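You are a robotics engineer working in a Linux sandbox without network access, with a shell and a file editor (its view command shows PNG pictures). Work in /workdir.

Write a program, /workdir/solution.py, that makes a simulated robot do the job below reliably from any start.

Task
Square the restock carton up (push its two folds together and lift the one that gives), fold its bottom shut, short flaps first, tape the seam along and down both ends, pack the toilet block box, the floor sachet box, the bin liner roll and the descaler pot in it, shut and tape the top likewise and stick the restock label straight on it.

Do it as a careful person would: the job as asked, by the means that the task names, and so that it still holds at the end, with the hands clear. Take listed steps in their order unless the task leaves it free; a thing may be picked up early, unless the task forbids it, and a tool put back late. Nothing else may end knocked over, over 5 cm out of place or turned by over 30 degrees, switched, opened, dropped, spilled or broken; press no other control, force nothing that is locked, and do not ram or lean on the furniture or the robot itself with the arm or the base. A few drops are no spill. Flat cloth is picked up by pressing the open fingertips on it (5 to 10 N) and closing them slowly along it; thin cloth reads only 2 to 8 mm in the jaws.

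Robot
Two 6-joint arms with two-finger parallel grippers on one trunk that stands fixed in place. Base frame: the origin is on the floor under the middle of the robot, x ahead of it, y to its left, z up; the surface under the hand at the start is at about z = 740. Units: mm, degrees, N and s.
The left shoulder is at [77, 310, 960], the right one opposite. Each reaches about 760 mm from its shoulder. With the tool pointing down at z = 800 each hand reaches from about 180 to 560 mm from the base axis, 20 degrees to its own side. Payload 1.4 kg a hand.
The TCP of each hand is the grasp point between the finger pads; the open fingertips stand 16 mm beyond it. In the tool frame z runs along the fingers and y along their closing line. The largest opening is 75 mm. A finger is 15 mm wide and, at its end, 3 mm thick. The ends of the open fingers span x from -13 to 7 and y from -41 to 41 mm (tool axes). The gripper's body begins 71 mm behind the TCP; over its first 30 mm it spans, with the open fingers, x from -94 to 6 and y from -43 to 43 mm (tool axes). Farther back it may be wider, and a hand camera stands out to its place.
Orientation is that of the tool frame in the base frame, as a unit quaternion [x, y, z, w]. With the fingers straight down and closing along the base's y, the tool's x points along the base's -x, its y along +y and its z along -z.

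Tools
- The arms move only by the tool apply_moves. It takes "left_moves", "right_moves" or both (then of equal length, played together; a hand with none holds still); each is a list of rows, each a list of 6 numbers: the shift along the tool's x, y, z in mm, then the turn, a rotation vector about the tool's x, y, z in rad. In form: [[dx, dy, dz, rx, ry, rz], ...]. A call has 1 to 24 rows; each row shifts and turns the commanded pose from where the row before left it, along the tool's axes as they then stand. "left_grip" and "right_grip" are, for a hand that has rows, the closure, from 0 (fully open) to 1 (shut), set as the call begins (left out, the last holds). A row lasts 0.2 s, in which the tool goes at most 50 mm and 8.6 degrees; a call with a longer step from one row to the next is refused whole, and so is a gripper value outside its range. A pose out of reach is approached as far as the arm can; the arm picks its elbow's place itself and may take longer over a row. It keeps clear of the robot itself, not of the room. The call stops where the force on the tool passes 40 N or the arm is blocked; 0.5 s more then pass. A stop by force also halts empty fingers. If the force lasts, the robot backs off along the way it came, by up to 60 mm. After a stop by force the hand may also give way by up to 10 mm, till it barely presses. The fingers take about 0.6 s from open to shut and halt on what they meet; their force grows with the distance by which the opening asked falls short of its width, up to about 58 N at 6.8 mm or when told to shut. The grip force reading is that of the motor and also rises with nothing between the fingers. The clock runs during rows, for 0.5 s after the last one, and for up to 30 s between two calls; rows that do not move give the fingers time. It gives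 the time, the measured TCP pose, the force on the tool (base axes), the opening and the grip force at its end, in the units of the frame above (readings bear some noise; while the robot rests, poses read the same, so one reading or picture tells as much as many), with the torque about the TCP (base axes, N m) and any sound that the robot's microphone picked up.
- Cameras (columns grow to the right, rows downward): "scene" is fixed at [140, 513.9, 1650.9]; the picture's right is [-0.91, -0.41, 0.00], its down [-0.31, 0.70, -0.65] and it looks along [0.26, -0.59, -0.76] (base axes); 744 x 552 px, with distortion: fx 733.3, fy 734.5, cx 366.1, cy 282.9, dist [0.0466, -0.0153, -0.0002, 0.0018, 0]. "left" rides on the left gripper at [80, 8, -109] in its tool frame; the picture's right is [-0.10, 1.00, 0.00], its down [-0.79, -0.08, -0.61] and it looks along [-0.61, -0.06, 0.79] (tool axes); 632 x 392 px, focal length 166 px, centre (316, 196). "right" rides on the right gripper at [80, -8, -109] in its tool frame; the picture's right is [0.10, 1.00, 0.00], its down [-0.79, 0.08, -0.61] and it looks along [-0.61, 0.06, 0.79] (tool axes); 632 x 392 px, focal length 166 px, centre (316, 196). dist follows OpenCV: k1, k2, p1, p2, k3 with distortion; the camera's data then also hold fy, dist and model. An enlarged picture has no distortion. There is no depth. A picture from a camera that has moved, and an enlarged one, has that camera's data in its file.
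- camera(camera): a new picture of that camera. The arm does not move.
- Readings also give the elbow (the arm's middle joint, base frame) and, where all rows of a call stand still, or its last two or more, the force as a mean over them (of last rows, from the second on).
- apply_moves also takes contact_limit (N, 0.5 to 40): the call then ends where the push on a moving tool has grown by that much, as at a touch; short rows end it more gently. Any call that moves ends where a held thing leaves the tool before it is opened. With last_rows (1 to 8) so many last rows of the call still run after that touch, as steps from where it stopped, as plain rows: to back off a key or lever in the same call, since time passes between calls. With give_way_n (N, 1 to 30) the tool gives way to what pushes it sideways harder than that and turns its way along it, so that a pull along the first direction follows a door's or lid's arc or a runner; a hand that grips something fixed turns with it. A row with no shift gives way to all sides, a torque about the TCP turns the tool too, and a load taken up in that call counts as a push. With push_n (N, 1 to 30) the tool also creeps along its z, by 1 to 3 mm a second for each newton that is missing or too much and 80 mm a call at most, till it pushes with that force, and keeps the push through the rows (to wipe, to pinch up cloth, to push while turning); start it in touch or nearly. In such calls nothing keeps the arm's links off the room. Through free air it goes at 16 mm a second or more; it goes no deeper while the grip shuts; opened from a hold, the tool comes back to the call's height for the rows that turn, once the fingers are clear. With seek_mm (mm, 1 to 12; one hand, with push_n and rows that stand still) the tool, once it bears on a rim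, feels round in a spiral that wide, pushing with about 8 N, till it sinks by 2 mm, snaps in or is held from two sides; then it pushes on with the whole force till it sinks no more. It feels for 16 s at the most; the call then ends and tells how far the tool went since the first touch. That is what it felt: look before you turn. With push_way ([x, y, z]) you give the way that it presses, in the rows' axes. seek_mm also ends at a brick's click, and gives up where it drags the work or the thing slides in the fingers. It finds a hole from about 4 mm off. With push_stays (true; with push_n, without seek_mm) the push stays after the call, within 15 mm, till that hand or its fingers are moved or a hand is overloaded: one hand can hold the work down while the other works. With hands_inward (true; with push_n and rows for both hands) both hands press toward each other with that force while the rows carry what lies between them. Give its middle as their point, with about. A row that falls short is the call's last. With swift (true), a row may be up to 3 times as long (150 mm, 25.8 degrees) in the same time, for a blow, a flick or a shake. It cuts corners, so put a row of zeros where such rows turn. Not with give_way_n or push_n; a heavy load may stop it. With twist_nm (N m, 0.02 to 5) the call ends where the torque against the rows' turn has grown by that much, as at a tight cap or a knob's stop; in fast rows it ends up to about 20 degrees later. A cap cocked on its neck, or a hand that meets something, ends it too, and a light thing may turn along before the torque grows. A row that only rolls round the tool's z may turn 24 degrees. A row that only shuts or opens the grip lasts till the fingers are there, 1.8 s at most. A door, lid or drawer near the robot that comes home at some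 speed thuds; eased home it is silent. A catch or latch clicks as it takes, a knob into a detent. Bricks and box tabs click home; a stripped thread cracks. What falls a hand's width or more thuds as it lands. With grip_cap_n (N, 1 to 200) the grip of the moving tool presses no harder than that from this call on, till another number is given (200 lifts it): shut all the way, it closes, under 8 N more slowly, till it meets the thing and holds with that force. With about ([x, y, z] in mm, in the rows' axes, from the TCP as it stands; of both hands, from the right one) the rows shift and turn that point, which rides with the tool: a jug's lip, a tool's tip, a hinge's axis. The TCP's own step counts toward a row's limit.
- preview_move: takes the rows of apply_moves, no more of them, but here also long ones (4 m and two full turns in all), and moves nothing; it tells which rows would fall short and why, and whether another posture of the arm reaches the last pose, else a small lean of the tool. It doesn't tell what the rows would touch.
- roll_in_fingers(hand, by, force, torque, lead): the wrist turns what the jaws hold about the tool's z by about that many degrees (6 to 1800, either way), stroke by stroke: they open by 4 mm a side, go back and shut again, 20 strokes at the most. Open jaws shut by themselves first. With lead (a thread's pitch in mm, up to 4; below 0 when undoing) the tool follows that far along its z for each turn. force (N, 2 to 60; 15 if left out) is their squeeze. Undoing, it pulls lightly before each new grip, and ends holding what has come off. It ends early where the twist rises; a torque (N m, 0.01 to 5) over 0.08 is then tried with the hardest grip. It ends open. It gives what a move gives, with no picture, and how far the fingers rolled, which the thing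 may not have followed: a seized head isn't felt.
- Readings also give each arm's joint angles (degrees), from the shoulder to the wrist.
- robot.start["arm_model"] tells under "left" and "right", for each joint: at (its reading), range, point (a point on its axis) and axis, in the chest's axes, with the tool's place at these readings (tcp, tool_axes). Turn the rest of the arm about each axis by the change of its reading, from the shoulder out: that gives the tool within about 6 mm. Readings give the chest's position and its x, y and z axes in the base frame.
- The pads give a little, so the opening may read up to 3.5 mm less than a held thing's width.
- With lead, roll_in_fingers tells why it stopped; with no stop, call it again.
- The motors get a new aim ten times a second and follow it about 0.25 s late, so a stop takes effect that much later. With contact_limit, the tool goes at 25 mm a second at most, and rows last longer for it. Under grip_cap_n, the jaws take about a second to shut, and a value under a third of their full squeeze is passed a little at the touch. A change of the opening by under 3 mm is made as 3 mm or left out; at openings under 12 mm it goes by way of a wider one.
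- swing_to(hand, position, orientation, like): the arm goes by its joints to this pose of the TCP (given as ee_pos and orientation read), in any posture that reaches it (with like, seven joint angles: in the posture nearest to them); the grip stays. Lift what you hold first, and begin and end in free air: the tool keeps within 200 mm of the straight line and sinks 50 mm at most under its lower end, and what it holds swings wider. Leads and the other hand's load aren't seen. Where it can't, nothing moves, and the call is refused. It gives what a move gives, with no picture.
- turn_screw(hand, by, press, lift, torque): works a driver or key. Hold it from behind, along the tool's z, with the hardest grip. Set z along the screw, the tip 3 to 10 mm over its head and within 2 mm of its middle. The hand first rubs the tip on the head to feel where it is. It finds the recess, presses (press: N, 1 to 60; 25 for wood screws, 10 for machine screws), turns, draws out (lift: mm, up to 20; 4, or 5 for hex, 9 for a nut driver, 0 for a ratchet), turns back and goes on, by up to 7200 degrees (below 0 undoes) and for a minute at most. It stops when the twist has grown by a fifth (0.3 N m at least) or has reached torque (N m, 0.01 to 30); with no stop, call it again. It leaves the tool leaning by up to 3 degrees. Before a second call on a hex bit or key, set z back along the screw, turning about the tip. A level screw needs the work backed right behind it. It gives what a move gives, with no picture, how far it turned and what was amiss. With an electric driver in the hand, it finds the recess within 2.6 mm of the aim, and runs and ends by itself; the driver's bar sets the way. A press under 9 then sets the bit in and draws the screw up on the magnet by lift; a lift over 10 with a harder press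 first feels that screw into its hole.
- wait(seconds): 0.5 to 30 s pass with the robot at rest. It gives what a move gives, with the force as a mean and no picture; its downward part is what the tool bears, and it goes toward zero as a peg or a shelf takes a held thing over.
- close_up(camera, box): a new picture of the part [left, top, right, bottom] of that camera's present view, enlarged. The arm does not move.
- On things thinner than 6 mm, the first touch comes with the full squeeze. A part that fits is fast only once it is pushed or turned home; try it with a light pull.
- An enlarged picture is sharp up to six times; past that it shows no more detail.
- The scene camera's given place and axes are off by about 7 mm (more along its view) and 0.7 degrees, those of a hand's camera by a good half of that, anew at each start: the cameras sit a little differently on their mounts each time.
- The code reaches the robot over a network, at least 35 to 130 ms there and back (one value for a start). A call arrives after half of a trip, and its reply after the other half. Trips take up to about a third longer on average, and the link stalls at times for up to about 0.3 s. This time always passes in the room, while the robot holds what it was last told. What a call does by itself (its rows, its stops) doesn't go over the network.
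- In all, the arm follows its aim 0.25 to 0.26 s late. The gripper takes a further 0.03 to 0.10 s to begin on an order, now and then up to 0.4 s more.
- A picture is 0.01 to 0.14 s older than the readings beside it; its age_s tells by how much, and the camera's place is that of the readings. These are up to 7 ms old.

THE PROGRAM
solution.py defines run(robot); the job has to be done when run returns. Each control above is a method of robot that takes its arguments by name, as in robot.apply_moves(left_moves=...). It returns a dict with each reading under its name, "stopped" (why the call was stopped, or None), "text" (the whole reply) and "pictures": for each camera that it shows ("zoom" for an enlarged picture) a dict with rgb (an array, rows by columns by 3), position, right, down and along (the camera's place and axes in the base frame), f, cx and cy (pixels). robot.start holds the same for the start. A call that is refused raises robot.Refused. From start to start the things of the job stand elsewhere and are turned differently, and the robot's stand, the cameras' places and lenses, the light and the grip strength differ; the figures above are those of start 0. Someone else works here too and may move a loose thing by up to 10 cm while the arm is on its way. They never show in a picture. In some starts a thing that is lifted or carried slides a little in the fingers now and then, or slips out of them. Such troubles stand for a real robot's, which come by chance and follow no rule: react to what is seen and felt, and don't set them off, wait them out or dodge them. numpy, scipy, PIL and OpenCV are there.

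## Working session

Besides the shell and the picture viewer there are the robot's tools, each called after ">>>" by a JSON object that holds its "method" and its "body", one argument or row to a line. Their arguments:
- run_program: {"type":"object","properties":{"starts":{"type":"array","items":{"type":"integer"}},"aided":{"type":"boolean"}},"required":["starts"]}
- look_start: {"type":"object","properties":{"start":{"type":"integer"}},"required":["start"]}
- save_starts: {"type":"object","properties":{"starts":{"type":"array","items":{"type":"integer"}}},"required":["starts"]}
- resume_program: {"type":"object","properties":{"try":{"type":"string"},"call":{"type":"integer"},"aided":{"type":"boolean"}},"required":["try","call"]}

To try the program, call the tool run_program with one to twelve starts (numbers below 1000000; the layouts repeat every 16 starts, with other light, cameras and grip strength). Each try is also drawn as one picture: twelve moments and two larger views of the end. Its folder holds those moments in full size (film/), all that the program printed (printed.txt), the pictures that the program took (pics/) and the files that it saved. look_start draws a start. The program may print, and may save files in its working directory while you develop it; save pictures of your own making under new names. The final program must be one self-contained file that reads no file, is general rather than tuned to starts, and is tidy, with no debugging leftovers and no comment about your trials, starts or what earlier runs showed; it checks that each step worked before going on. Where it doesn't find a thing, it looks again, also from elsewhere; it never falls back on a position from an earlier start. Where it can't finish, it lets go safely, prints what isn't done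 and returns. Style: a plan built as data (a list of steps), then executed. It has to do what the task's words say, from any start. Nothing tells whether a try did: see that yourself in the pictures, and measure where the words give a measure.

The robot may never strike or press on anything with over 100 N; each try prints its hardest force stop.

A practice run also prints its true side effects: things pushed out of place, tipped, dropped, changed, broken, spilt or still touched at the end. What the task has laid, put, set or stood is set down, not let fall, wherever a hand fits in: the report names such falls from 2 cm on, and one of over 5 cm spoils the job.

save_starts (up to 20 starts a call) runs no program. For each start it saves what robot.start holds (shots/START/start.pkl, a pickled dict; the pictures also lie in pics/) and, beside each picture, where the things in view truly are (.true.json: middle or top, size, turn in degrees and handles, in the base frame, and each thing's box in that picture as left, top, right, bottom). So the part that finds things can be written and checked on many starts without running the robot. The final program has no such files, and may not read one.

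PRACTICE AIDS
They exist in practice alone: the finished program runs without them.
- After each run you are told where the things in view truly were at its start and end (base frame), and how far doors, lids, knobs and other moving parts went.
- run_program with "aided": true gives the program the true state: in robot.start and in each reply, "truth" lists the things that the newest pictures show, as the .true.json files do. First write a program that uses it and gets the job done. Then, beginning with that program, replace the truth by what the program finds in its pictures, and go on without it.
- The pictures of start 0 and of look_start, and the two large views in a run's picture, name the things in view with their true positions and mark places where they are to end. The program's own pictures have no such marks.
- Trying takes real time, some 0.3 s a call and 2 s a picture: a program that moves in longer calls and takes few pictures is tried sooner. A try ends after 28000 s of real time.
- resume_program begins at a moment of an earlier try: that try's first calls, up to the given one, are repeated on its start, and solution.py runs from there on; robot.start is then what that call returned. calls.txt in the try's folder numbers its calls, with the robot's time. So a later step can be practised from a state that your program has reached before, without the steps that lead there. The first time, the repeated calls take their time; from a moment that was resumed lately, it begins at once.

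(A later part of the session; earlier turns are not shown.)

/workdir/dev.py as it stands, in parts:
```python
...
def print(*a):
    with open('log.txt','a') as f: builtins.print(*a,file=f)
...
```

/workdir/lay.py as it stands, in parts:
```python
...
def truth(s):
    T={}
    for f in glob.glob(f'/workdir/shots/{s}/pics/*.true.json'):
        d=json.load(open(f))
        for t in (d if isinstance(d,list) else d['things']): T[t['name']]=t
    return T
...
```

View /workdir/v/a.png

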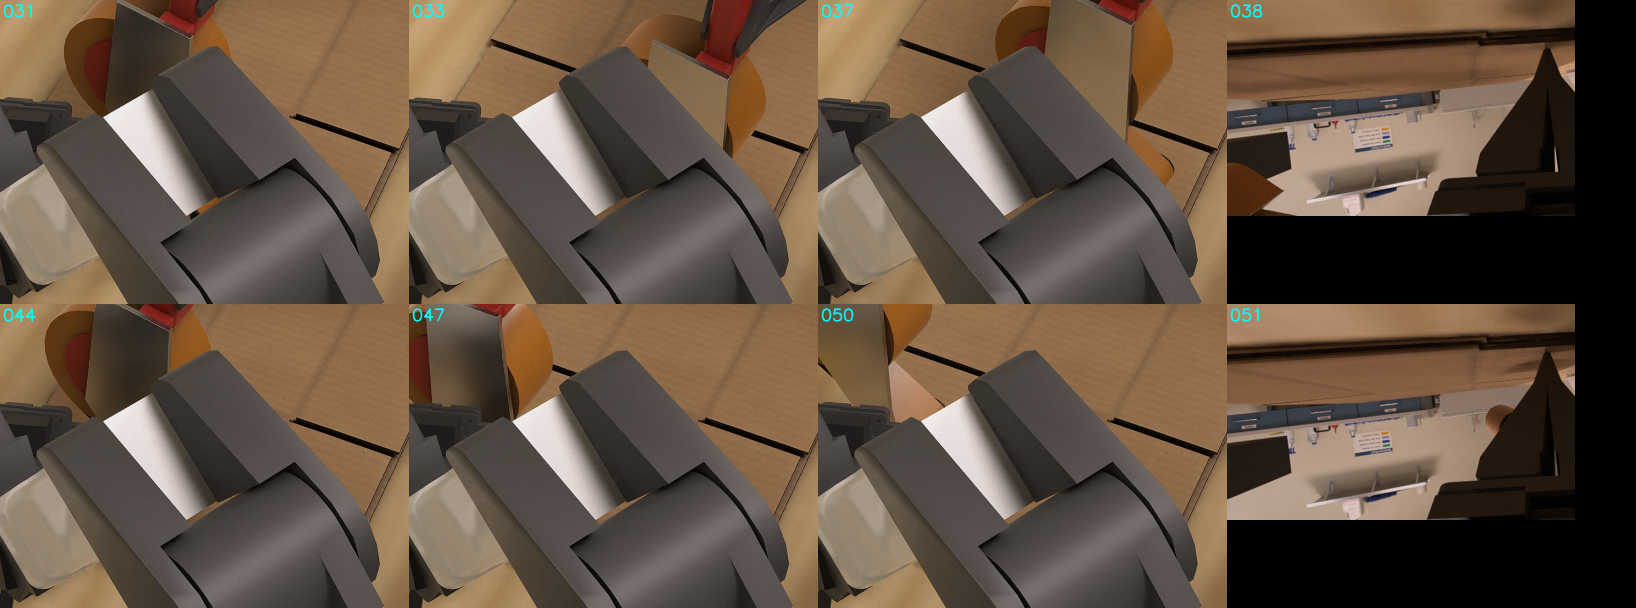

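```bash
cd /workdir; ls; cat kin.py; cat geo.py
```

```text
__pycache__
align.py
ba.py
carve.py
chk.py
dev.py
fit1.py
fit2.py
geo.py
kin.py
last.sh
lay.py
pba.py
pics
runs
sfm.py
shots
solution.py
start0
v
vis.py
import numpy as np
from scipy.spatial.transform import Rotation as Rot
UP=np.array([0,0,1.])
SIDE={'left':1,'right':-1}
LO=np.array([-148,-88,2,-88,2,-118.]); HI=np.array([173,118,175,88,178,118.])
L1,L2,A2,L3,L4,OX=264.,252.3,13.76,73.8,166.4,44.2
def unit(v):
    v=np.asarray(v,float); return v/np.linalg.norm(v)
def rot(axis,deg): return Rot.from_rotvec(unit(axis)*np.radians(deg)).as_matrix()
def pose(p,R):
    T=np.eye(4); T[:3,:3]=R; T[:3,3]=p; return T
def frame(z,x):
    z=unit(z); x=np.asarray(x,float); x=unit(x-z*(x@z)); return np.column_stack([x,np.cross(z,x),z])
def hdg(a): a=np.radians(a); return np.array([np.cos(a),np.sin(a),0.])
def chain(h,q):
    s=SIDE[h]; u=hdg(-s*q[0]); r=np.radians
    d=lambda a:np.sin(r(a))*u+np.cos(r(a))*UP
    S=np.array([60,300.*s,960])+20*u; E=S+L1*d(q[1]); P=E+L2*d(q[1]+q[2]-A2)
    ph=q[1]+q[2]+q[3]; W=P+L3*d(ph); n=d(ph-90)
    z=rot(n,s*(q[4]-90))@d(ph); x=rot(z,-s*q[5])@-n
    return S,E,P,W,pose(W+L4*z+OX*x,np.column_stack([x,np.cross(z,x),z]))
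def fk(h,q): return chain(h,q)[-1]
def ik(h,T):
    """vectorised: T (...,4,4) -> q (...,6), margin"""
    s=SIDE[h]; x=T[...,:3,0]; z=T[...,:3,2]
    W=T[...,:3,3]-L4*z-OX*x-np.array([60,300.*s,960])
    psi=np.arctan2(W[...,1],W[...,0]); c,sn=np.cos(psi),np.sin(psi)
    zu=z[...,0]*c+z[...,1]*sn; zv=-z[...,0]*sn+z[...,1]*c
    ph=np.arctan2(zu,z[...,2]); ph=np.where(ph<-1.2,ph+2*np.pi,ph)
    q5=90+s*np.degrees(np.arcsin(np.clip(zv,-1,1)))
    r=np.hypot(W[...,0],W[...,1])-20-L3*np.sin(ph); hz=W[...,2]-L3*np.cos(ph)
    D=np.hypot(r,hz)
    e=np.arccos(np.clip((D*D-L1*L1-L2*L2)/(2*L1*L2),-1,1))
    q2=np.degrees(np.arctan2(r,hz)-np.arctan2(L2*np.sin(e),L1+L2*np.cos(e))); q3=np.degrees(e)+A2
    q4=np.degrees(ph)-q2-q3
    m=np.stack([np.cos(ph)*c,np.cos(ph)*sn,-np.sin(ph)],-1)
    q6=-s*np.degrees(np.arctan2((np.cross(m,x)*z).sum(-1),(m*x).sum(-1)))
    q=np.stack([-s*np.degrees(psi),q2,q3,q4,q5,q6],-1)
    marg=np.minimum(np.minimum(q-LO,HI-q).min(-1),(L1+L2-D)/2)
    return q,marg
def jac(h,q):
    T=fk(h,q); J=np.zeros((6,6))
    for i in range(6):
        d=np.array(q,float); d[i]+=.01; U=fk(h,d)
        J[:3,i]=(U[:3,3]-T[:3,3])/1000; J[3:,i]=Rot.from_matrix(U[:3,:3]@T[:3,:3].T).as_rotvec()
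    return J/np.radians(.01)
def interp(A,B,t):
    w=Rot.from_matrix(A[:3,:3].T@B[:3,:3]).as_rotvec()
    return pose(A[:3,3]+t*(B[:3,3]-A[:3,3]),A[:3,:3]@Rot.from_rotvec(w*t).as_matrix())
def gap(A,B):
    return np.linalg.norm(A[:3,3]-B[:3,3]),np.degrees(Rot.from_matrix(A[:3,:3].T@B[:3,:3]).magnitude())
def row(A,B):
    D=np.linalg.inv(A)@B
    return [float(v) for v in (*D[:3,3],*Rot.from_matrix(D[:3,:3]).as_rotvec())]
def down(head=0,tilt=0,roll=0):
    """fingers down, leaning by tilt toward heading head; roll about the fingers"""
    return rot(UP,head)@rot([0,1,0],-tilt)@np.diag([-1.,1,-1])@rot(UP,roll)
import numpy as np
from kin import *
def arm(h,q):
    s=SIDE[h]; q=np.radians(q); psi=-s*q[...,0]; o=np.zeros_like(psi)
    u=np.stack([np.cos(psi),np.sin(psi),o],-1); v=np.stack([-np.sin(psi),np.cos(psi),o],-1)
    d=lambda a:np.sin(a)[...,None]*u+np.cos(a)[...,None]*UP
    S=np.array([60,300.*s,960])+20*u; E=S+L1*d(q[...,1]); P=E+L2*d(q[...,1]+q[...,2]-np.radians(A2))
    ph=q[...,1:4].sum(-1); m,n=d(ph),d(ph-np.pi/2); W=P+L3*m
    de=s*(q[...,4:5]-np.pi/2); z=m*np.cos(de)+v*np.sin(de); e=-s*q[...,5:6]
    x=-n*np.cos(e)-np.cross(z,n)*np.sin(e)
    T=np.zeros(q.shape[:-1]+(4,4)); T[...,:3,:3]=np.stack([x,np.cross(z,x),z],-1); T[...,:3,3]=W+L4*z+OX*x; T[...,3,3]=1
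    return S,E,P,W,T
FING=[(-4,12,3),(2,12,3),(-14,0,4),(2,0,4),(-23,-10,5),(2,-10,5),(-31,-20,6.5),(-14,-20,6.5),(1,-20,6.5),(-42,-30,8.5),(0,-30,8.5),(-54,-40,11),(-28,-40,11),(-1,-40,11),(-80,-60,16),(-44,-60,16),(-6,-60,16)]
def hand(h,w,skip=0):
    """spheres (x,y,z,r) of the gripper in the tool frame; skip: leave out this many mm of the fingertips"""
    o=[(x,s*min(w/2+r*(.5 if z>5 else .9),50),z,r) for x,z,r in FING for s in (1,-1) if z<=15-skip]
    o+=[(x,y,-82,22) for x in (-76,-44,-12) for y in (-22,22)]+[(-44,0,-112,31),(-44,0,-140,31)]
    o+=[(x,8*SIDE[h],-127,9) for x in (10,35,58)]+[(87,8*SIDE[h],-123,21)]
    return np.array(o,float)
def spheres(h,q,tool):
    S,E,P,W,T=arm(h,q)
    c=[S+(E-S)*t for t in (.35,.7,1)]+[E+(P-E)*t for t in (.2,.4,.6,.8,1)]+[W]
    c=np.concatenate([np.stack(c,-2),np.einsum('...ij,kj->...ki',T[...,:3,:3],tool[:,:3])+T[...,None,:3,3]],-2)
    return c,np.r_[45,45,50,45,42,40,38,42,42,tool[:,3]]
def box(name,c,size,R=np.eye(3)): return (name,np.array(c,float),np.array(R,float),np.array(size,float)/2)
def clear(c,r,boxes=(),balls=None,each=False):
    """smallest gap between spheres (…,M,3) and boxes / other spheres"""
    c=c.astype(np.float32); out=[]
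    for n,o,R,hs in boxes:
        d=np.abs((c-o.astype(np.float32))@R.astype(np.float32))-hs.astype(np.float32)
        m=np.maximum(d,0)
        out.append((np.sqrt((m*m).sum(-1))+np.minimum(d.max(-1),0)-r).min(-1))
    if balls is not None:
        b,rb=balls; b=b.astype(np.float32)
        d2=(c*c).sum(-1)[...,None]-2*c@b.T+(b*b).sum(-1)
        out.append(((np.sqrt(np.maximum(d2,0))-rb).min(-1)-r).min(-1))
    return np.array(out) if each else np.min(out,0)
GUN=np.array([(0,0,c,12) for c in (-17,0,17)]+[(-12,22,c,7) for c in (-20,20)]+[(a,b,c,14) for a,b in ((-25,8),(-50,14)) for c in (-15,15)]
   +[(-105+25*np.cos(t),59+25*np.sin(t),0,33) for t in np.radians(np.arange(0,360,60))]+[(a,33.5,0,18) for a in (-175,-200,-225,-255,-280)],float)
def carton(T,th=90,bot=(0,0,0,0),top=(0,0,0,0)):
    """plates; frame: origin centre, x along the long walls, y across, z from bottom to top; flaps order +x,-x,+y,-y"""
    out=[]; a=np.array([120.,0,0]); b=85*np.array([np.cos(np.radians(th)),np.sin(np.radians(th)),0])
    for k,(mid,along) in enumerate(((a,b),(-a,b),(b,a),(-b,a))):
        e=unit(along); n=np.cross(e,UP); n=n*np.sign(n@mid); L=2*np.linalg.norm(along); mid=mid+2*n
        out.append((f'wall{k}',mid,np.column_stack([e,n,UP]),(L+6,4,101 if k>1 else 93)))
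        for nm,s,ang in (('bot',-1,bot[k]),('top',1,top[k])):
            if ang is None: continue
            c,sn=np.cos(np.radians(ang)),np.sin(np.radians(ang)); d=s*c*UP-sn*n
            out.append((f'{nm}{k}',mid+s*UP*(51 if k>1 else 46.5)+42.5*d,np.column_stack([e,np.cross(d,e),d]),(L-6,4,85)))
    return [box(n,T[:3,:3]@c+T[:3,3],s,T[:3,:3]@R) for n,c,R,s in out]
def poses(p,R,off=(0,0,0)):
    R=np.asarray(R); p=np.asarray(p,float)-R@np.asarray(off,float)
    T=np.zeros(p.shape[:-1]+(4,4)); T[...,:3,:3]=R; T[...,:3,3]=p; T[...,3,3]=1; return T
TIP=np.array([-1,0,15.])
def orients(step=15,tmax=105):
    out=[]
    for t in range(0,tmax+1,step):
        n=max(1,int(round(360/step*np.sin(np.radians(t)))))
        for hd in np.arange(n)*360/n:
            out+=[down(hd,t,r+hd) for r in range(0,360,step)]
    return np.array(out)
ROBOT=[box('plate',(0,0,895),(250,800,40))]+[box('base',(60,y,950),(90,90,110)) for y in ()]
def gunpose(p,u,gam):
    g=np.radians(gam); a=np.cos(g)*u-np.sin(g)*UP; b=-np.sin(g)*u-np.cos(g)*UP
    return pose(p,np.column_stack([a,b,np.cross(a,b)]))
def grasp(a,tau,flip=1,dc=0):
    t=np.radians(tau); z=np.array([np.sin(t),0,-np.cos(t)])
    return pose([a,33.5,dc],frame(z,[-flip*np.cos(t),0,-flip*np.sin(t)]))
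```

```bash
cd /workdir; cat dev.py; cat solution.py; cat last.sh; cat lay.py; ls runs
```

```text
import numpy as np, pickle, time
from kin import *
np.set_printoptions(precision=1,suppress=True,linewidth=200)
import builtins
def print(*a):
    with open('log.txt','a') as f: builtins.print(*a,file=f)
OFF0={'left':np.array([-.65,.2,.6,1.85,-2.05,-4.75]),'right':np.array([.1,.05,-.45,-4.85,.35,-1.6])}
import kin
BASE0={'left':np.array([10.3,-1,3.2]),'right':np.array([-20.5,1.9,1.])}
def fk(h,q):
    T=kin.fk(h,q); T[:3,3]+=BASE0[h]; return T
def ik(h,T):
    T=np.array(T); T[...,:3,3]-=BASE0[h]; return kin.ik(h,T)
FRIC=np.array([.26,.72,.5,.45,.45,.35])
KJ=np.array([80,80,80,11.5,11.5,11.])
def bend(h,q,F,at=(-1,0,13)):
    if not np.any(F): return 0
    R=kin.fk(h,q)[:3,:3]
    return np.degrees(kin.jac(h,q).T@np.r_[F,np.cross(R@at,F)/1000]/KJ)
class Rig:
    def __init__(s,robot,prev=None,off=OFF0):
        s.push={h:np.zeros(3) for h in SIDE}; s.at={h:np.array([-1,0,13.]) for h in SIDE}; s.load={h:(0,np.zeros(3)) for h in SIDE}; s.off=off; s.raw={}; s.lead={h:np.zeros(6) for h in SIDE}; s.hist={}
        s.r=robot; s.meas={}; s.q={}; s.F={}; s.M={}; s.w={}; s.truth={}; s.log=[]; s.n=-1; s.t=0
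        s.take(robot.start)
        if len(s.meas)<2: s.take(robot.wait(seconds=.5))
        s.cmd={h:s.meas[h].copy() for h in SIDE}
        s.sent={h:s.raw[h].copy() for h in SIDE}
        if prev:
            d=pickle.load(open(prev[0]+'/state.pkl','rb')); s.scene=d['scene']; k=max(n for n in d['hist'] if n<=prev[1])
            s.cmd,s.sent,s.lead,s.push=d['hist'][k][:4]; s.at,s.load=(d['hist'][k]+(s.at,s.load))[4:6]; s.n=prev[1]+s.n; s.hist={n:v for n,v in d['hist'].items() if n<=k}
        else: s.scene=robot.start['pictures']['scene']
    def mark(s): s.hist[s.n]=(dict(s.cmd),dict(s.sent),dict(s.lead),dict(s.push),dict(s.at),dict(s.load)); s.save()
    def take(s,r):
        s.n+=1; s.last=r; s.t=r.get('time_s',s.t)
        for h in SIDE:
            if h+'_ee_pos' in r:
                s.raw[h]=pose(r[h+'_ee_pos'],Rot.from_quat(r[h+'_orientation']).as_matrix())
                s.q[h]=kin.ik(h,s.raw[h])[0]+s.off[h]; s.meas[h]=fk(h,s.q[h])
                s.F[h]=np.array(r.get(h+'_mean force',r[h+'_contact_force'])); s.M[h]=np.array(r[h+'_ft_torque']); s.w[h]=r[h+'_gripper_width']
        if r.get('pictures'): s.truth={}
        for t in r.get('truth',[]): s.truth[t['name']]=t
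        return r
    def rep(s,tag='',hs=SIDE):
        for h in hs:
            m,c=s.meas[h],s.cmd[h]
            print(f'{tag} #{s.n} {h[0]} tip',tipof(m).round(),'m-c',(tipof(m)-tipof(c)).round(),'F',s.F[h].round(),'w',s.w[h])
    def path(s,paths,step=32,turn=6,grip={},quiet=False,push={},**kw):
        """paths: hand -> list of poses (same length); linear between"""
        hs=list(paths); cur={h:s.cmd[h] for h in hs}; pts={h:[] for h in hs}
        for k in range(len(paths[hs[0]])):
            n=1
            for h in hs:
                d,a=gap(cur[h],paths[h][k]); n=max(n,int(np.ceil(d/step)),int(np.ceil(a/turn)),int(np.ceil(np.linalg.norm(push.get(h,s.push[h])-s.push[h])/2/len(paths[h]))))
            for h in hs:
                pts[h]+=[interp(cur[h],paths[h][k],(i+1)/n) for i in range(n)]; cur[h]=paths[h][k]
        for h in hs:
            q,m=ik(h,np.array(pts[h]))
            q=q-s.off[h]; m=np.minimum(m.clip(None,0)*(q[:,2]+s.off[h][2]<14),np.minimum(q-LO,HI-q).min(1)-.5)
            if m.min()<0:
                print('UNREACH',h,m.argmin(),len(m),m.min(),q[m.argmin()])
                if m.min()<-3: raise SystemExit
        N=len(pts[hs[0]]); fs={h:np.linspace(s.push[h],push.get(h,s.push[h]),N+1)[1:] for h in hs}
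        seq=[{h:(s.sent[h],s.cmd[h],s.lead[h],s.push[h]) for h in hs}]; qp={h:ik(h,s.cmd[h])[0] for h in hs}
        for i in range(N):
            e={}
            for h in hs:
                T,F=pts[h][i],fs[h][i]; q=ik(h,T)[0]; ld=np.clip(seq[-1][h][2]+2*(q-qp[h]),-FRIC,FRIC); qp[h]=q
                e[h]=(kin.fk(h,np.clip(q-s.off[h]+ld+bend(h,q,F,s.at[h])+bend(h,q,UP*s.load[h][0],s.load[h][1]),LO+.3,HI-.3)),T,ld,F)
            p=seq[-1]; n=int(max(np.ceil(max(np.divide(gap(p[h][0],e[h][0]),(48,8.3)))) for h in hs))
            seq+=[{h:(interp(p[h][0],e[h][0],k/n),*e[h][1:]) for h in hs} for k in range(1,n)]+[e]
        for i in range(0,len(seq)-1,24):
            a=dict(kw); part=seq[i:i+25]
            for h in hs:
                a[h+'_moves']=[row(A[h][0],B[h][0]) for A,B in zip(part,part[1:])]
                if h in grip: a[h+'_grip']=grip[h]
                s.sent[h],s.cmd[h],s.lead[h],s.push[h]=part[-1][h]
            r=s.take(s.r.apply_moves(**a))
            extra=[l for l in r['text'].split('\n') if not l.startswith(('time_s','chest','left_','right_','left joints','right joints','stops so far'))]
            if extra and not quiet: print('  >>',s.t,extra)
            s.log.append(dict(t=s.t,cmd={h:s.cmd[h].copy() for h in SIDE},meas=dict(s.meas),q=dict(s.q),F=dict(s.F),M=dict(s.M),hs=hs))
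            if r['stopped']:
                for h in hs: s.cmd[h]=s.meas[h].copy(); s.sent[h]=s.raw[h].copy(); s.lead[h]=np.zeros(6); s.push[h]=np.zeros(3)
                s.mark(); return False
            s.mark()
        return True
    def go(s,h,T,grip=None,**kw):
        return s.path({h:T if isinstance(T,list) else [T]},grip={} if grip is None else {h:grip},**kw)
    def shift(s,h,d,**kw):
        T=s.cmd[h].copy(); T[:3,3]+=d; return s.go(h,T,**kw)
    def grip(s,h,g,**kw): return s.go(h,[s.cmd[h]]*1,grip=g,**kw)
    def swing(s,h,T):
        q=ik(h,T)[0]
        r=s.take(s.r.swing_to(hand=h,position=T[:3,3].tolist(),orientation=Rot.from_matrix(T[:3,:3]).as_quat().tolist(),like=np.insert(q,2,0).tolist()))
        s.cmd[h]=T.copy()
        if r['stopped']: print('  STOP',r['stopped'])
    def cam(s,c): return s.take(s.r.camera(camera=c))['pictures'][c]
    def zoom(s,c,box): return s.take(s.r.close_up(camera=c,box=[int(b) for b in box]))['pictures']['zoom']
    def zoom_at(s,c,X,size):
        """close-up about world point X spanning size mm"""
        from vis import proj
        if c=='scene':
            p=s.scene; Wd,Hd=744,552
        else:
            p=s.handcam(c); Wd,Hd=632,392
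        u,v=proj(p,np.array(X,float)); z=(np.array(X)-p['position'])@p['along']
        w=min(p['f']*size/z,Wd); hh=w*Hd/Wd
        u=np.clip(u,w/2,Wd-w/2); v=np.clip(v,hh/2,Hd-hh/2)
        return s.zoom(c,[u-w/2,v-hh/2,u+w/2,v+hh/2])
    def handcam(s,h):
        k=SIDE[h]; T=s.meas[h]; R=T[:3,:3]
        return dict(position=T[:3,3]+R@[80,8*k,-109],right=R@[-.098*k,.995,0],down=R@[-.79,-.078*k,-.608],along=R@[-.605,-.06*k,.794],f=166,cx=316,cy=196)
    def carton(s,tag=''):
        print(tag,'   ',*[f'{k}:{v}' for k,v in sorted({n.replace('restock carton','').strip().replace(' flap','').replace(' wall','W').replace(' bottom','B').replace(' top','T'):(round(t['now']) if 'now' in t else [int(v) for v in (*t['centre'],t['yaw'],t['tilt'])]) for n,t in s.truth.items() if n.startswith('restock carton') and 'inside' not in n}.items())])
    def save(s,name='state.pkl'): pickle.dump(dict(hist=s.hist,log=s.log,truth=s.truth,scene={k:v for k,v in s.scene.items() if k!='rgb'}),open(name,'wb'))
    def settle(s,h,T,n=2):
        for i in range(n):
            C=s.cmd[h].copy(); m=s.meas[h]; C[:3,3]+=T[:3,3]-m[:3,3]; C[:3,:3]=T[:3,:3]@m[:3,:3].T@C[:3,:3]
            s.go(h,C)
def tip(p,R): return pose(np.asarray(p,float)-R@[-1,0,15],R)
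def tipof(T): return T[:3,3]+T[:3,:3]@[-1,0,15]
def jpath(h,A,B,n=12):
    qa,qb=ik(h,A)[0],ik(h,B)[0]
    return [fk(h,qa+(qb-qa)*t) for t in np.linspace(0,1,n+1)[1:-1]]+[B]
import sys; sys.path.insert(0,'/workdir')
from dev import *
from geo import gunpose,grasp
def run(robot):
    g=Rig(robot,('/workdir/runs/021_start0',13)); Z=np.zeros(3); h='right'
    GR=grasp(-195,15,-1); iG=np.linalg.inv(GR)
    def see(t,X,hs=['right'],size=400):
        g.rep(t,hs); g.zoom_at('scene',X,size); t=g.truth.get('red tape gun',{}); G=g.meas[h]@iG
        print('   gun',t.get('handles'),'exp',(G@[-235,33.5,0,1])[:3],'roller',G[:3,3],[k for k in g.truth if 'tape' in k][1:])
    RL=down(-70,50)
    g.go('left',[tip([420,-50,770],RL),tip([500,-25,770],RL),tip([500,-25,746],RL)],push={'left':Z}); g.go('left',g.cmd['left'],push={'left':np.array([0,0,-15.])})
    u=hdg(175); X=lambda x,z,gam:gunpose([x,-101,z],u,gam)@GR
    g.shift(h,[0,0,40])
    g.go(h,jpath(h,g.cmd[h],X(425,820,100)))
    for gam,y0,y1,F in ((100,425,340,6),(100,440,520,6)):
        g.go(h,[X(y0,790,gam)]); g.go(h,X(y0,763,gam),step=6); g.go(h,g.cmd[h],push={h:np.array([0,0,-F*1.])}); g.take(g.r.wait(seconds=1.5)); see('pressed',[420,-100,790],size=300)
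        g.go(h,X(y1,763,gam),step=6); see(f'drag{gam}',[420,-100,790],size=300)
        g.go(h,g.cmd[h],push={h:Z}); g.go(h,X(y1,810,gam),step=10); see(f'lift',[420,-100,790],size=300); g.zoom_at('left',[420,-100,770],250)
#!/bin/bash
# show log of the newest run and montage its zooms
d=$(ls -d /workdir/runs/* | tail -1); echo $d; cat $d/log.txt 2>/dev/null | cut -c1-${W:-260}; tail -5 $d/printed.txt
cd /workdir; python3 - "$d" "$@" <<'P'
import sys,glob
from vis import *
fs=sorted(glob.glob(sys.argv[1]+'/pics/*zoom.png'))
a=sys.argv[2:]
cols=int(a[0]) if a else 4; sc=float(a[1]) if len(a)>1 else .6
if len(a)>2: fs=fs[-int(a[2]):]
if fs:
    ims=[]
    for f in fs:
        i=np.array(Image.open(f).convert('RGB')); cv2.putText(i,f.split('/')[-1][:3],(5,30),0,1,(0,255,255),2); ims.append(i)
    mont(ims,cols,'v/a.png',sc)
P
import json,glob
def truth(s):
    T={}
    for f in glob.glob(f'/workdir/shots/{s}/pics/*.true.json'):
        d=json.load(open(f))
        for t in (d if isinstance(d,list) else d['things']): T[t['name']]=t
    return T
if __name__=='__main__':
  for s in range(16):
    T=truth(s)
    print(s,*[f"{n.split()[-2][:3]+n.split()[-1][:3]}:{int(T[n]['centre'][0])},{int(T[n]['centre'][1])},{int(T[n]['yaw'])}" for n in ['restock carton','red tape gun','restock label','toilet block box','floor sachet box','bin liner roll','descaler pot'] if n in T])
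002_start0
003_start0
004_start0
005_start0
006_start0
006_start16
007_start0
008_start0
009_start0
010_start0
011_start0
012_start0
013_start0
014_start0
015_start0
016_start0
017_start0
018_start0
019_start0
020_start0
021_start0
022_start0
023_start0
```

View /workdir/start0/pics/000_scene.png

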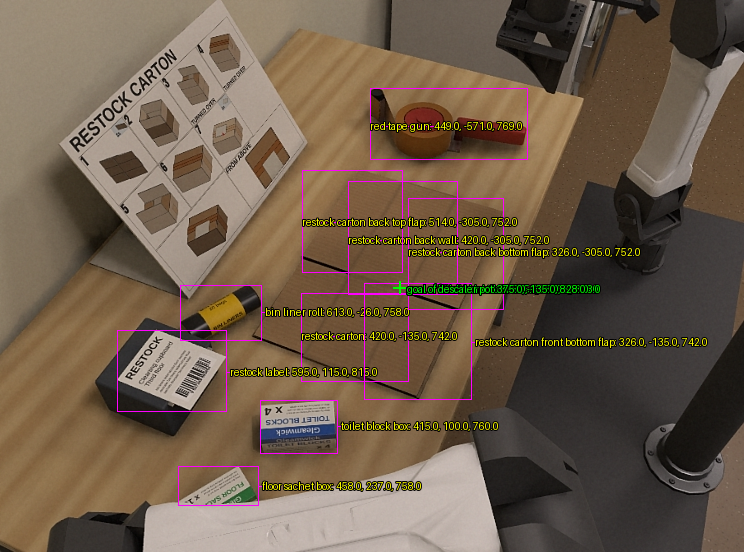

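View /workdir/runs/023_start0/film.png

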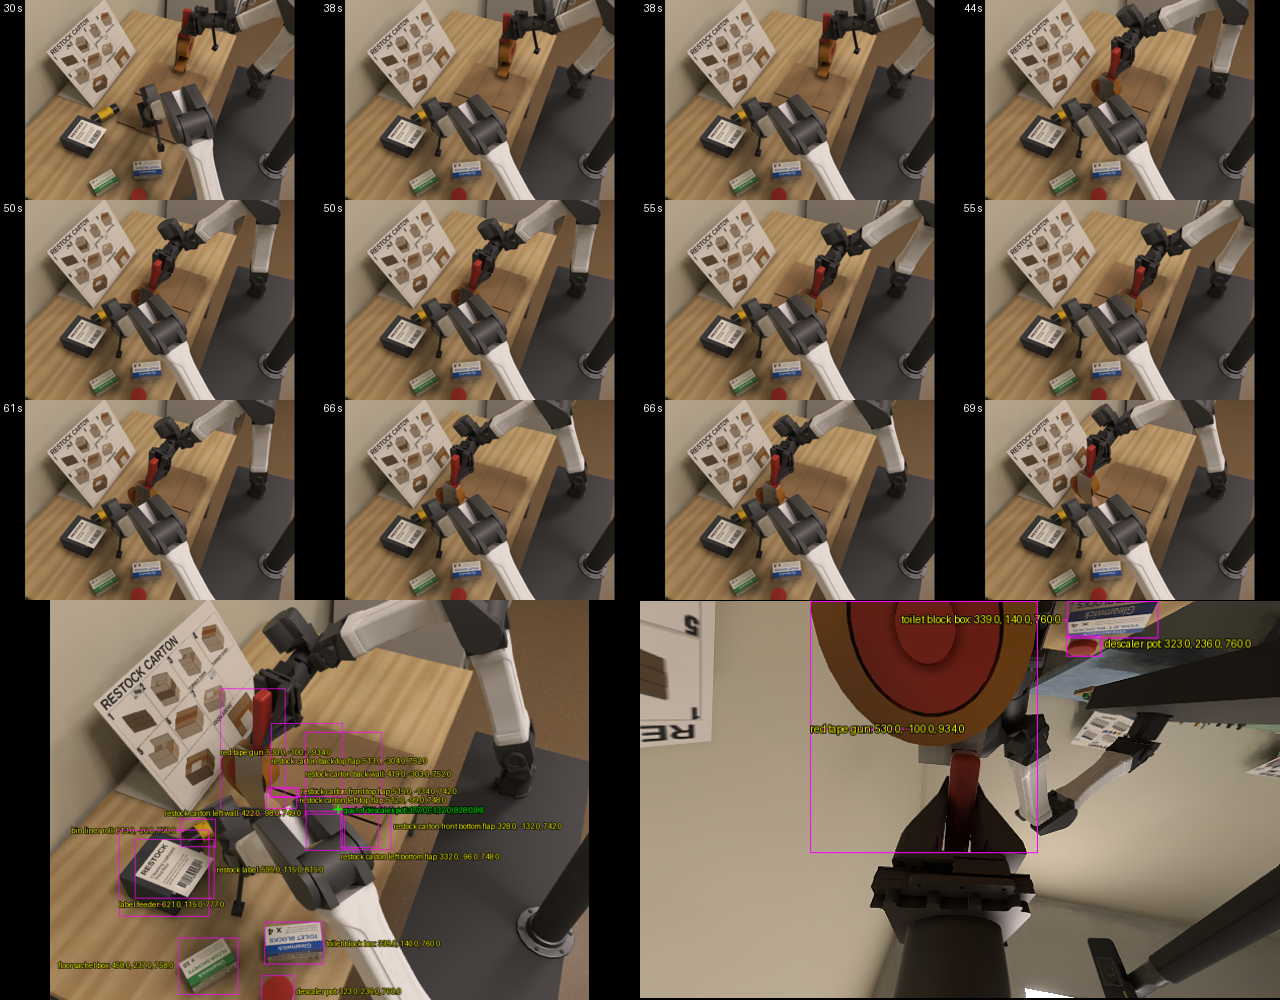

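```bash
cd /workdir; python3 lay.py; python3 -c "
from lay import *
for k,v in truth(0).items(): print(k,{a:b for a,b in v.items() if a not in ('name','box')})
"; cat runs/018_start0/log.txt | tail -30 | cut -c1-250; ls runs/018_start0
```

```text
0 rescar:420,-135,-90 tapgun:449,-571,10 reslab:595,115,-90 blobox:415,100,28 sacbox:458,237,58 linrol:613,-26,-118 despot:323,236,-176
1 rescar:494,-76,-60 reslab:748,93,-67 blobox:417,139,-17 sacbox:554,183,84 linrol:458,308,-130 despot:576,290,150
2 rescar:373,-120,-97 reslab:579,194,-105 blobox:296,132,-75 sacbox:403,83,-142 linrol:275,302,-86 despot:372,310,21
3 rescar:445,-81,-95 reslab:610,218,-121 blobox:295,161,71 sacbox:407,116,-104 linrol:286,319,-54 despot:471,304,151
4 rescar:528,-138,-91 reslab:665,113,-91 blobox:523,133,-23 sacbox:325,-61,50 linrol:613,249,-164 despot:394,131,-111
5 rescar:327,-169,-147 reslab:727,-107,-164 blobox:483,9,-18 sacbox:623,205,-138 linrol:642,-16,-151 despot:421,92,120
6 rescar:501,-135,-79 reslab:726,149,-87 blobox:502,60,-27 sacbox:576,195,142 linrol:429,190,-56 despot:636,92,126
7 rescar:470,-35,-90 reslab:645,215,-90 blobox:365,351,-37 sacbox:362,162,135 linrol:390,265,1 despot:559,176,116
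8 rescar:486,-176,-97 reslab:725,60,-61 blobox:419,19,143 sacbox:599,65,126 linrol:377,199,-83 despot:454,117,-105
9 rescar:520,-235,-90 reslab:695,15,-90 blobox:388,-42,-91 sacbox:515,-21,132 linrol:508,161,-145 despot:609,25,66
10 rescar:452,-285,-73 reslab:647,-44,-64 blobox:355,-53,-99 sacbox:501,1,21 linrol:421,129,30 despot:617,158,140
11 reslab:749,39,-60 blobox:410,25,-13 sacbox:549,75,25 linrol:408,142,35 despot:518,255,-44
12 reslab:645,15,-90 blobox:375,-35,-2 sacbox:507,-65,15 linrol:332,86,68 despot:549,46,6
13 reslab:645,115,-90 blobox:413,52,-89 sacbox:512,168,-58 linrol:341,87,-95 despot:394,235,109
14 rescar:373,-67,-66 reslab:583,125,-106 blobox:300,134,-165 sacbox:419,158,-141 linrol:518,317,11 despot:269,247,-105
15 rescar:503,-111,-97 reslab:634,104,-73 blobox:321,54,-54 sacbox:338,255,-12 linrol:325,160,-13 despot:446,122,-168
restock carton {'centre': [420.0, -135.0, 742.0], 'size': [240.0, 101.0, 4.0], 'yaw': -90.0, 'tilt': 0, 'foot_top_z': [740.0, 743.0]}
toilet block box {'centre': [415.0, 100.0, 760.0], 'size': [100.0, 52.0, 40.0], 'yaw': 28.0, 'tilt': 0, 'foot_top_z': [740.0, 780.0]}
restock carton inside {'top': [375.0, -135.0, 828.0], 'size': [228.0, 158.0], 'yaw': -90.0}
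floor sachet box {'centre': [458.0, 237.0, 758.0], 'size': [85.0, 48.0, 36.0], 'yaw': 58.0, 'tilt': 0, 'foot_top_z': [740.0, 776.0]}
bin liner roll {'centre': [613.0, -26.0, 758.0], 'size': [120.0, 44.0, 36.0], 'yaw': -118.0, 'tilt': 0, 'foot_top_z': [740.0, 776.0]}
descaler pot {'centre': [323.0, 236.0, 760.0], 'size': [52.0, 52.0, 41.0], 'yaw': -176.0, 'tilt': 0, 'foot_top_z': [740.0, 781.0]}
restock label {'centre': [595.0, 115.0, 815.0], 'size': [91.0, 114.0, 0.0], 'yaw': -90.0, 'tilt': 0, 'foot_top_z': [814.0, 816.0]}
restock carton back bottom flap {'centre': [326.0, -305.0, 752.0], 'handles': [[291.0, -344.0, 752.0]], 'moves': 'turns', 'axis': [0.0, -1.0, 0.0], 'pivot': [369.0, -305.0, 752.0], 'now': 0.0, 'shut_open': [90.0, 0.0]}
red tape gun {'centre': [449.0, -571.0, 769.0], 'size': [307.0, 125.0, 58.0], 'yaw': 10.0, 'tilt': 0, 'foot_top_z': [740.0, 798.0], 'handles': [[360.0, -604.0, 769.0]]}
restock carton back wall {'centre': [420.0, -305.0, 752.0], 'moves': 'turns', 'axis': [-1.0, 0.0, 0.0], 'pivot': [420.0, -425.0, 750.0], 'now': 178.0, 'shut_open': [90.0, 0.0]}
restock carton back top flap {'centre': [514.0, -305.0, 752.0], 'handles': [[548.0, -305.0, 752.0]], 'moves': 'turns', 'axis': [0.0, 1.0, 0.0], 'pivot': [471.0, -305.0, 752.0], 'now': 0.0, 'shut_open': [90.0, 0.0]}
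restock carton front bottom flap {'centre': [326.0, -135.0, 742.0], 'handles': [[291.0, -96.0, 742.0]], 'moves': 'turns', 'axis': [0.0, 1.0, 0.0], 'pivot': [369.0, -135.0, 742.0], 'now': 0.0, 'shut_open': [90.0, 0.0]}
over 140 #54 r tip [ 420. -134.  861.] m-c [ -3. -11.   9.] F [-1. -6. 12.] w 40.0
     :[428, -136, 742, -89, 0] backB:0 backT:0 backW:45 frontB:0 frontT:0 leftB:0 leftW:135 rightB:0 rightT:0 rightW:135
back #56 r tip [ 417. -252.  911.] m-c [-6.  2. -1.] F [-5.  2.  2.] w 40.2
     :[426, -139, 742, -89, 0] backB:0 backT:0 backW:86 frontB:0 frontT:0 leftB:0 leftW:94 rightB:0 rightT:0 rightW:94
free #58 r tip [ 421. -258.  936.] m-c [-2.  1. -1.] F [-4.  2. -3.] w 40.0
     :[426, -139, 742, -89, 0] backB:0 backT:0 backW:99 frontB:0 frontT:0 leftB:0 leftW:81 rightB:0 rightT:0 rightW:81
free #60 r tip [ 420. -337.  955.] m-c [-3. -0. -1.] F [-8.  4. -4.] w 40.0
     :[426, -139, 742, -89, 0] backB:0 backT:0 backW:101 frontB:0 leftB:0 leftW:79 rightB:0 rightT:0 rightW:79
wait #62 r tip [ 421. -338.  956.] m-c [-2. -1. -1.] F [-4.  2. -2.] w 40.0
     :[426, -139, 742, -89, 0] backB:0 backT:0 backW:101 frontB:0 leftB:0 leftW:79 rightB:0 rightT:0 rightW:79
wait #64 r tip [ 422. -338.  957.] m-c [-1. -1. -0.] F [-4.  2. -1.] w 40.0
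     :[426, -139, 742, -89, 0] backB:0 backT:0 backW:101 frontB:0 leftB:0 leftW:79 rightB:0 rightT:0 rightW:79
calls.txt
film
film.png
log.txt
pics
printed.txt
solution.py
state.pkl
```

```bash
cd /workdir; ls v | head -80; ls runs/002_start0/pics runs/003_start0/pics | head -60; cat runs/018_start0/solution.py; cat runs/015_start0/solution.py; cat vis.py
```

```text
006_start0.png
006_start16.png
a.png
b.png
m0.png
m1.png
vox0.npy
vox1.npy
runs/002_start0/pics:
000_left.json
000_left.png
000_right.json
000_right.png
000_scene.json
000_scene.png
001_zoom.json
001_zoom.png
002_zoom.json
002_zoom.png
003_zoom.json
003_zoom.png
004_zoom.json
004_zoom.png
005_zoom.json
005_zoom.png
006_zoom.json
006_zoom.png
007_zoom.json
007_zoom.png
008_zoom.json
008_zoom.png
009_zoom.json
009_zoom.png
010_zoom.json
010_zoom.png

runs/003_start0/pics:
000_left.json
000_left.png
000_right.json
000_right.png
000_scene.json
000_scene.png
012_right.json
012_right.png
import sys; sys.path.insert(0,'/workdir')
from dev import *
def run(robot):
    g=Rig(robot,('/workdir/runs/017_start0',53)); C=np.array([400,-100,820.]); Z=np.zeros(3)
    RR=frame([0.25,.35,-.85],[-1,0,0])
    def see(t,hs=['right']): g.rep(t,hs); g.zoom_at('scene',C,700); g.carton()
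    B=-264
    def P(a,r=170): return np.array([423,B-r*np.cos(np.radians(a))+10,744+r*np.sin(np.radians(a))-2])
    for top in (140,):
        g.go('right',[tip(P(a),RR) for a in np.arange(95,top+1,3)],push={'right':np.array([0,0,-4.])}); see(f'over {top}')
        g.go('right',[tip(P(a),RR) for a in np.arange(top,89,-5)]); see(f'back')
        g.go('right',[tip(P(90)+[0,-5,25],RR)],push={'right':Z}); see(f'free')
        g.go('right',[tip(P(70)+[0,-25,55],RR)]); see(f'free')
        for i in range(2):
            g.take(g.r.wait(seconds=10)); see('wait')
import sys; sys.path.insert(0,'/workdir')
from dev import *
def run(robot):
    g=Rig(robot,('/workdir/runs/013_start0',40)); C=np.array([400,-140,820.]); Z=np.zeros(3)
    RL=frame([0.25,-.45,-.8],[-1,0,0]); RR=frame([0.25,.35,-.85],[-1,0,0])
    B=-252
    def P(a,r=170): return np.array([423,B-r*np.cos(np.radians(a))+12,744+r*np.sin(np.radians(a))-2])
    def see(t,hs=['right']): g.rep(t,hs); g.zoom_at('scene',C,600); g.carton()
    g.go('right',[tip([420,-410,900],RR),tip([423,-410,848],RR)],grip=.47,step=15)
    g.go('right',[tip(P(36),RR)],step=6,push={'right':np.array([0,2,-1.])}); see('V')
    g.go('right',[tip(P(a),RR) for a in np.arange(40,91,5)],push={'right':np.array([0,2,-3.])}); see('90')
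    g.go('right',[tip(P(90),RR)],push={'right':np.array([0,1,-12.])}); see('press')
    g.go('left',[tip([420,15,760],RL),tip([400,40,880],RL)],push={'left':Z}); see('left away')
    H=np.array([423-46.5,-14,0.])
    def F(a,r=60,z=800,off=8):
        d=hdg(180+a); n=hdg(90+a)
        return H+r*d+off*n+[0,0,z]
    def RH(head): return rot(UP,head)@frame([np.cos(.3),0,-np.sin(.3)],[0,0,1.]*1)
    R1=down(-50,65,0)
    R2=down(-20,70,0)
    g.go('left',[tip([330,60,860],R1),tip(F(-10,z=830),R1)])
    see('ready',['left'])
    for top in (45,90,120):
        g.go('left',[tip(F(a,z=830),R1 if a<60 else R2) for a in np.arange(0,top+1,15)],step=20); see(f'fold {top}',['left'])
        g.go('left',[tip(F(a,z=830),R1 if a<60 else R2) for a in np.arange(top,-11,-15)],step=20); see(f'back',['left'])
import numpy as np, cv2, json, pickle
from PIL import Image
def loadpic(path):
    d=json.load(open(path.replace('.png','.json')))
    p={k:(np.array(v,float) if isinstance(v,list) else v) for k,v in d.items()}
    p['rgb']=np.array(Image.open(path).convert('RGB'))
    return p
def proj(p,X):
    X=np.asarray(X,float)-p['position']
    z=X@p['along']; z=np.where(z>1,z,np.nan)
    x=X@p['right']/z; y=X@p['down']/z
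    if p.get('dist') is not None:
        k1,k2,p1,p2,k3=p['dist'][:5]; r2=x*x+y*y
        r2=np.where(r2<1.5,r2,np.nan)
        g=1+k1*r2+k2*r2*r2+k3*r2**3
        x,y=x*g+2*p1*x*y+p2*(r2+2*x*x), y*g+p1*(r2+2*y*y)+2*p2*x*y
    return np.stack([p['f']*x+p['cx'],p.get('fy',p['f'])*y+p['cy']],-1)
def ortho(p,x0,x1,y0,y1,z,res):
    xs=np.arange(x1,x0,-res); ys=np.arange(y1,y0,-res)
    X=np.stack(np.broadcast_arrays(xs[:,None],ys[None,:],z),-1)
    uv=np.nan_to_num(proj(p,X),nan=-10).astype(np.float32)
    return cv2.remap(p['rgb'],uv[...,0],uv[...,1],cv2.INTER_LINEAR)
def mont(ims,cols,out,scale=1):
    ims=[np.array(Image.open(i).convert('RGB')) if isinstance(i,str) else i for i in ims]
    if scale!=1: ims=[cv2.resize(i,None,fx=scale,fy=scale,interpolation=cv2.INTER_AREA) for i in ims]
    h=max(i.shape[0] for i in ims); w=max(i.shape[1] for i in ims)
    rows=-(-len(ims)//cols)
    W=np.zeros((rows*h,cols*w,3),np.uint8)
    for k,i in enumerate(ims): W[k//cols*h:k//cols*h+i.shape[0],k%cols*w:k%cols*w+i.shape[1]]=i
    Image.fromarray(W).save(out)
```

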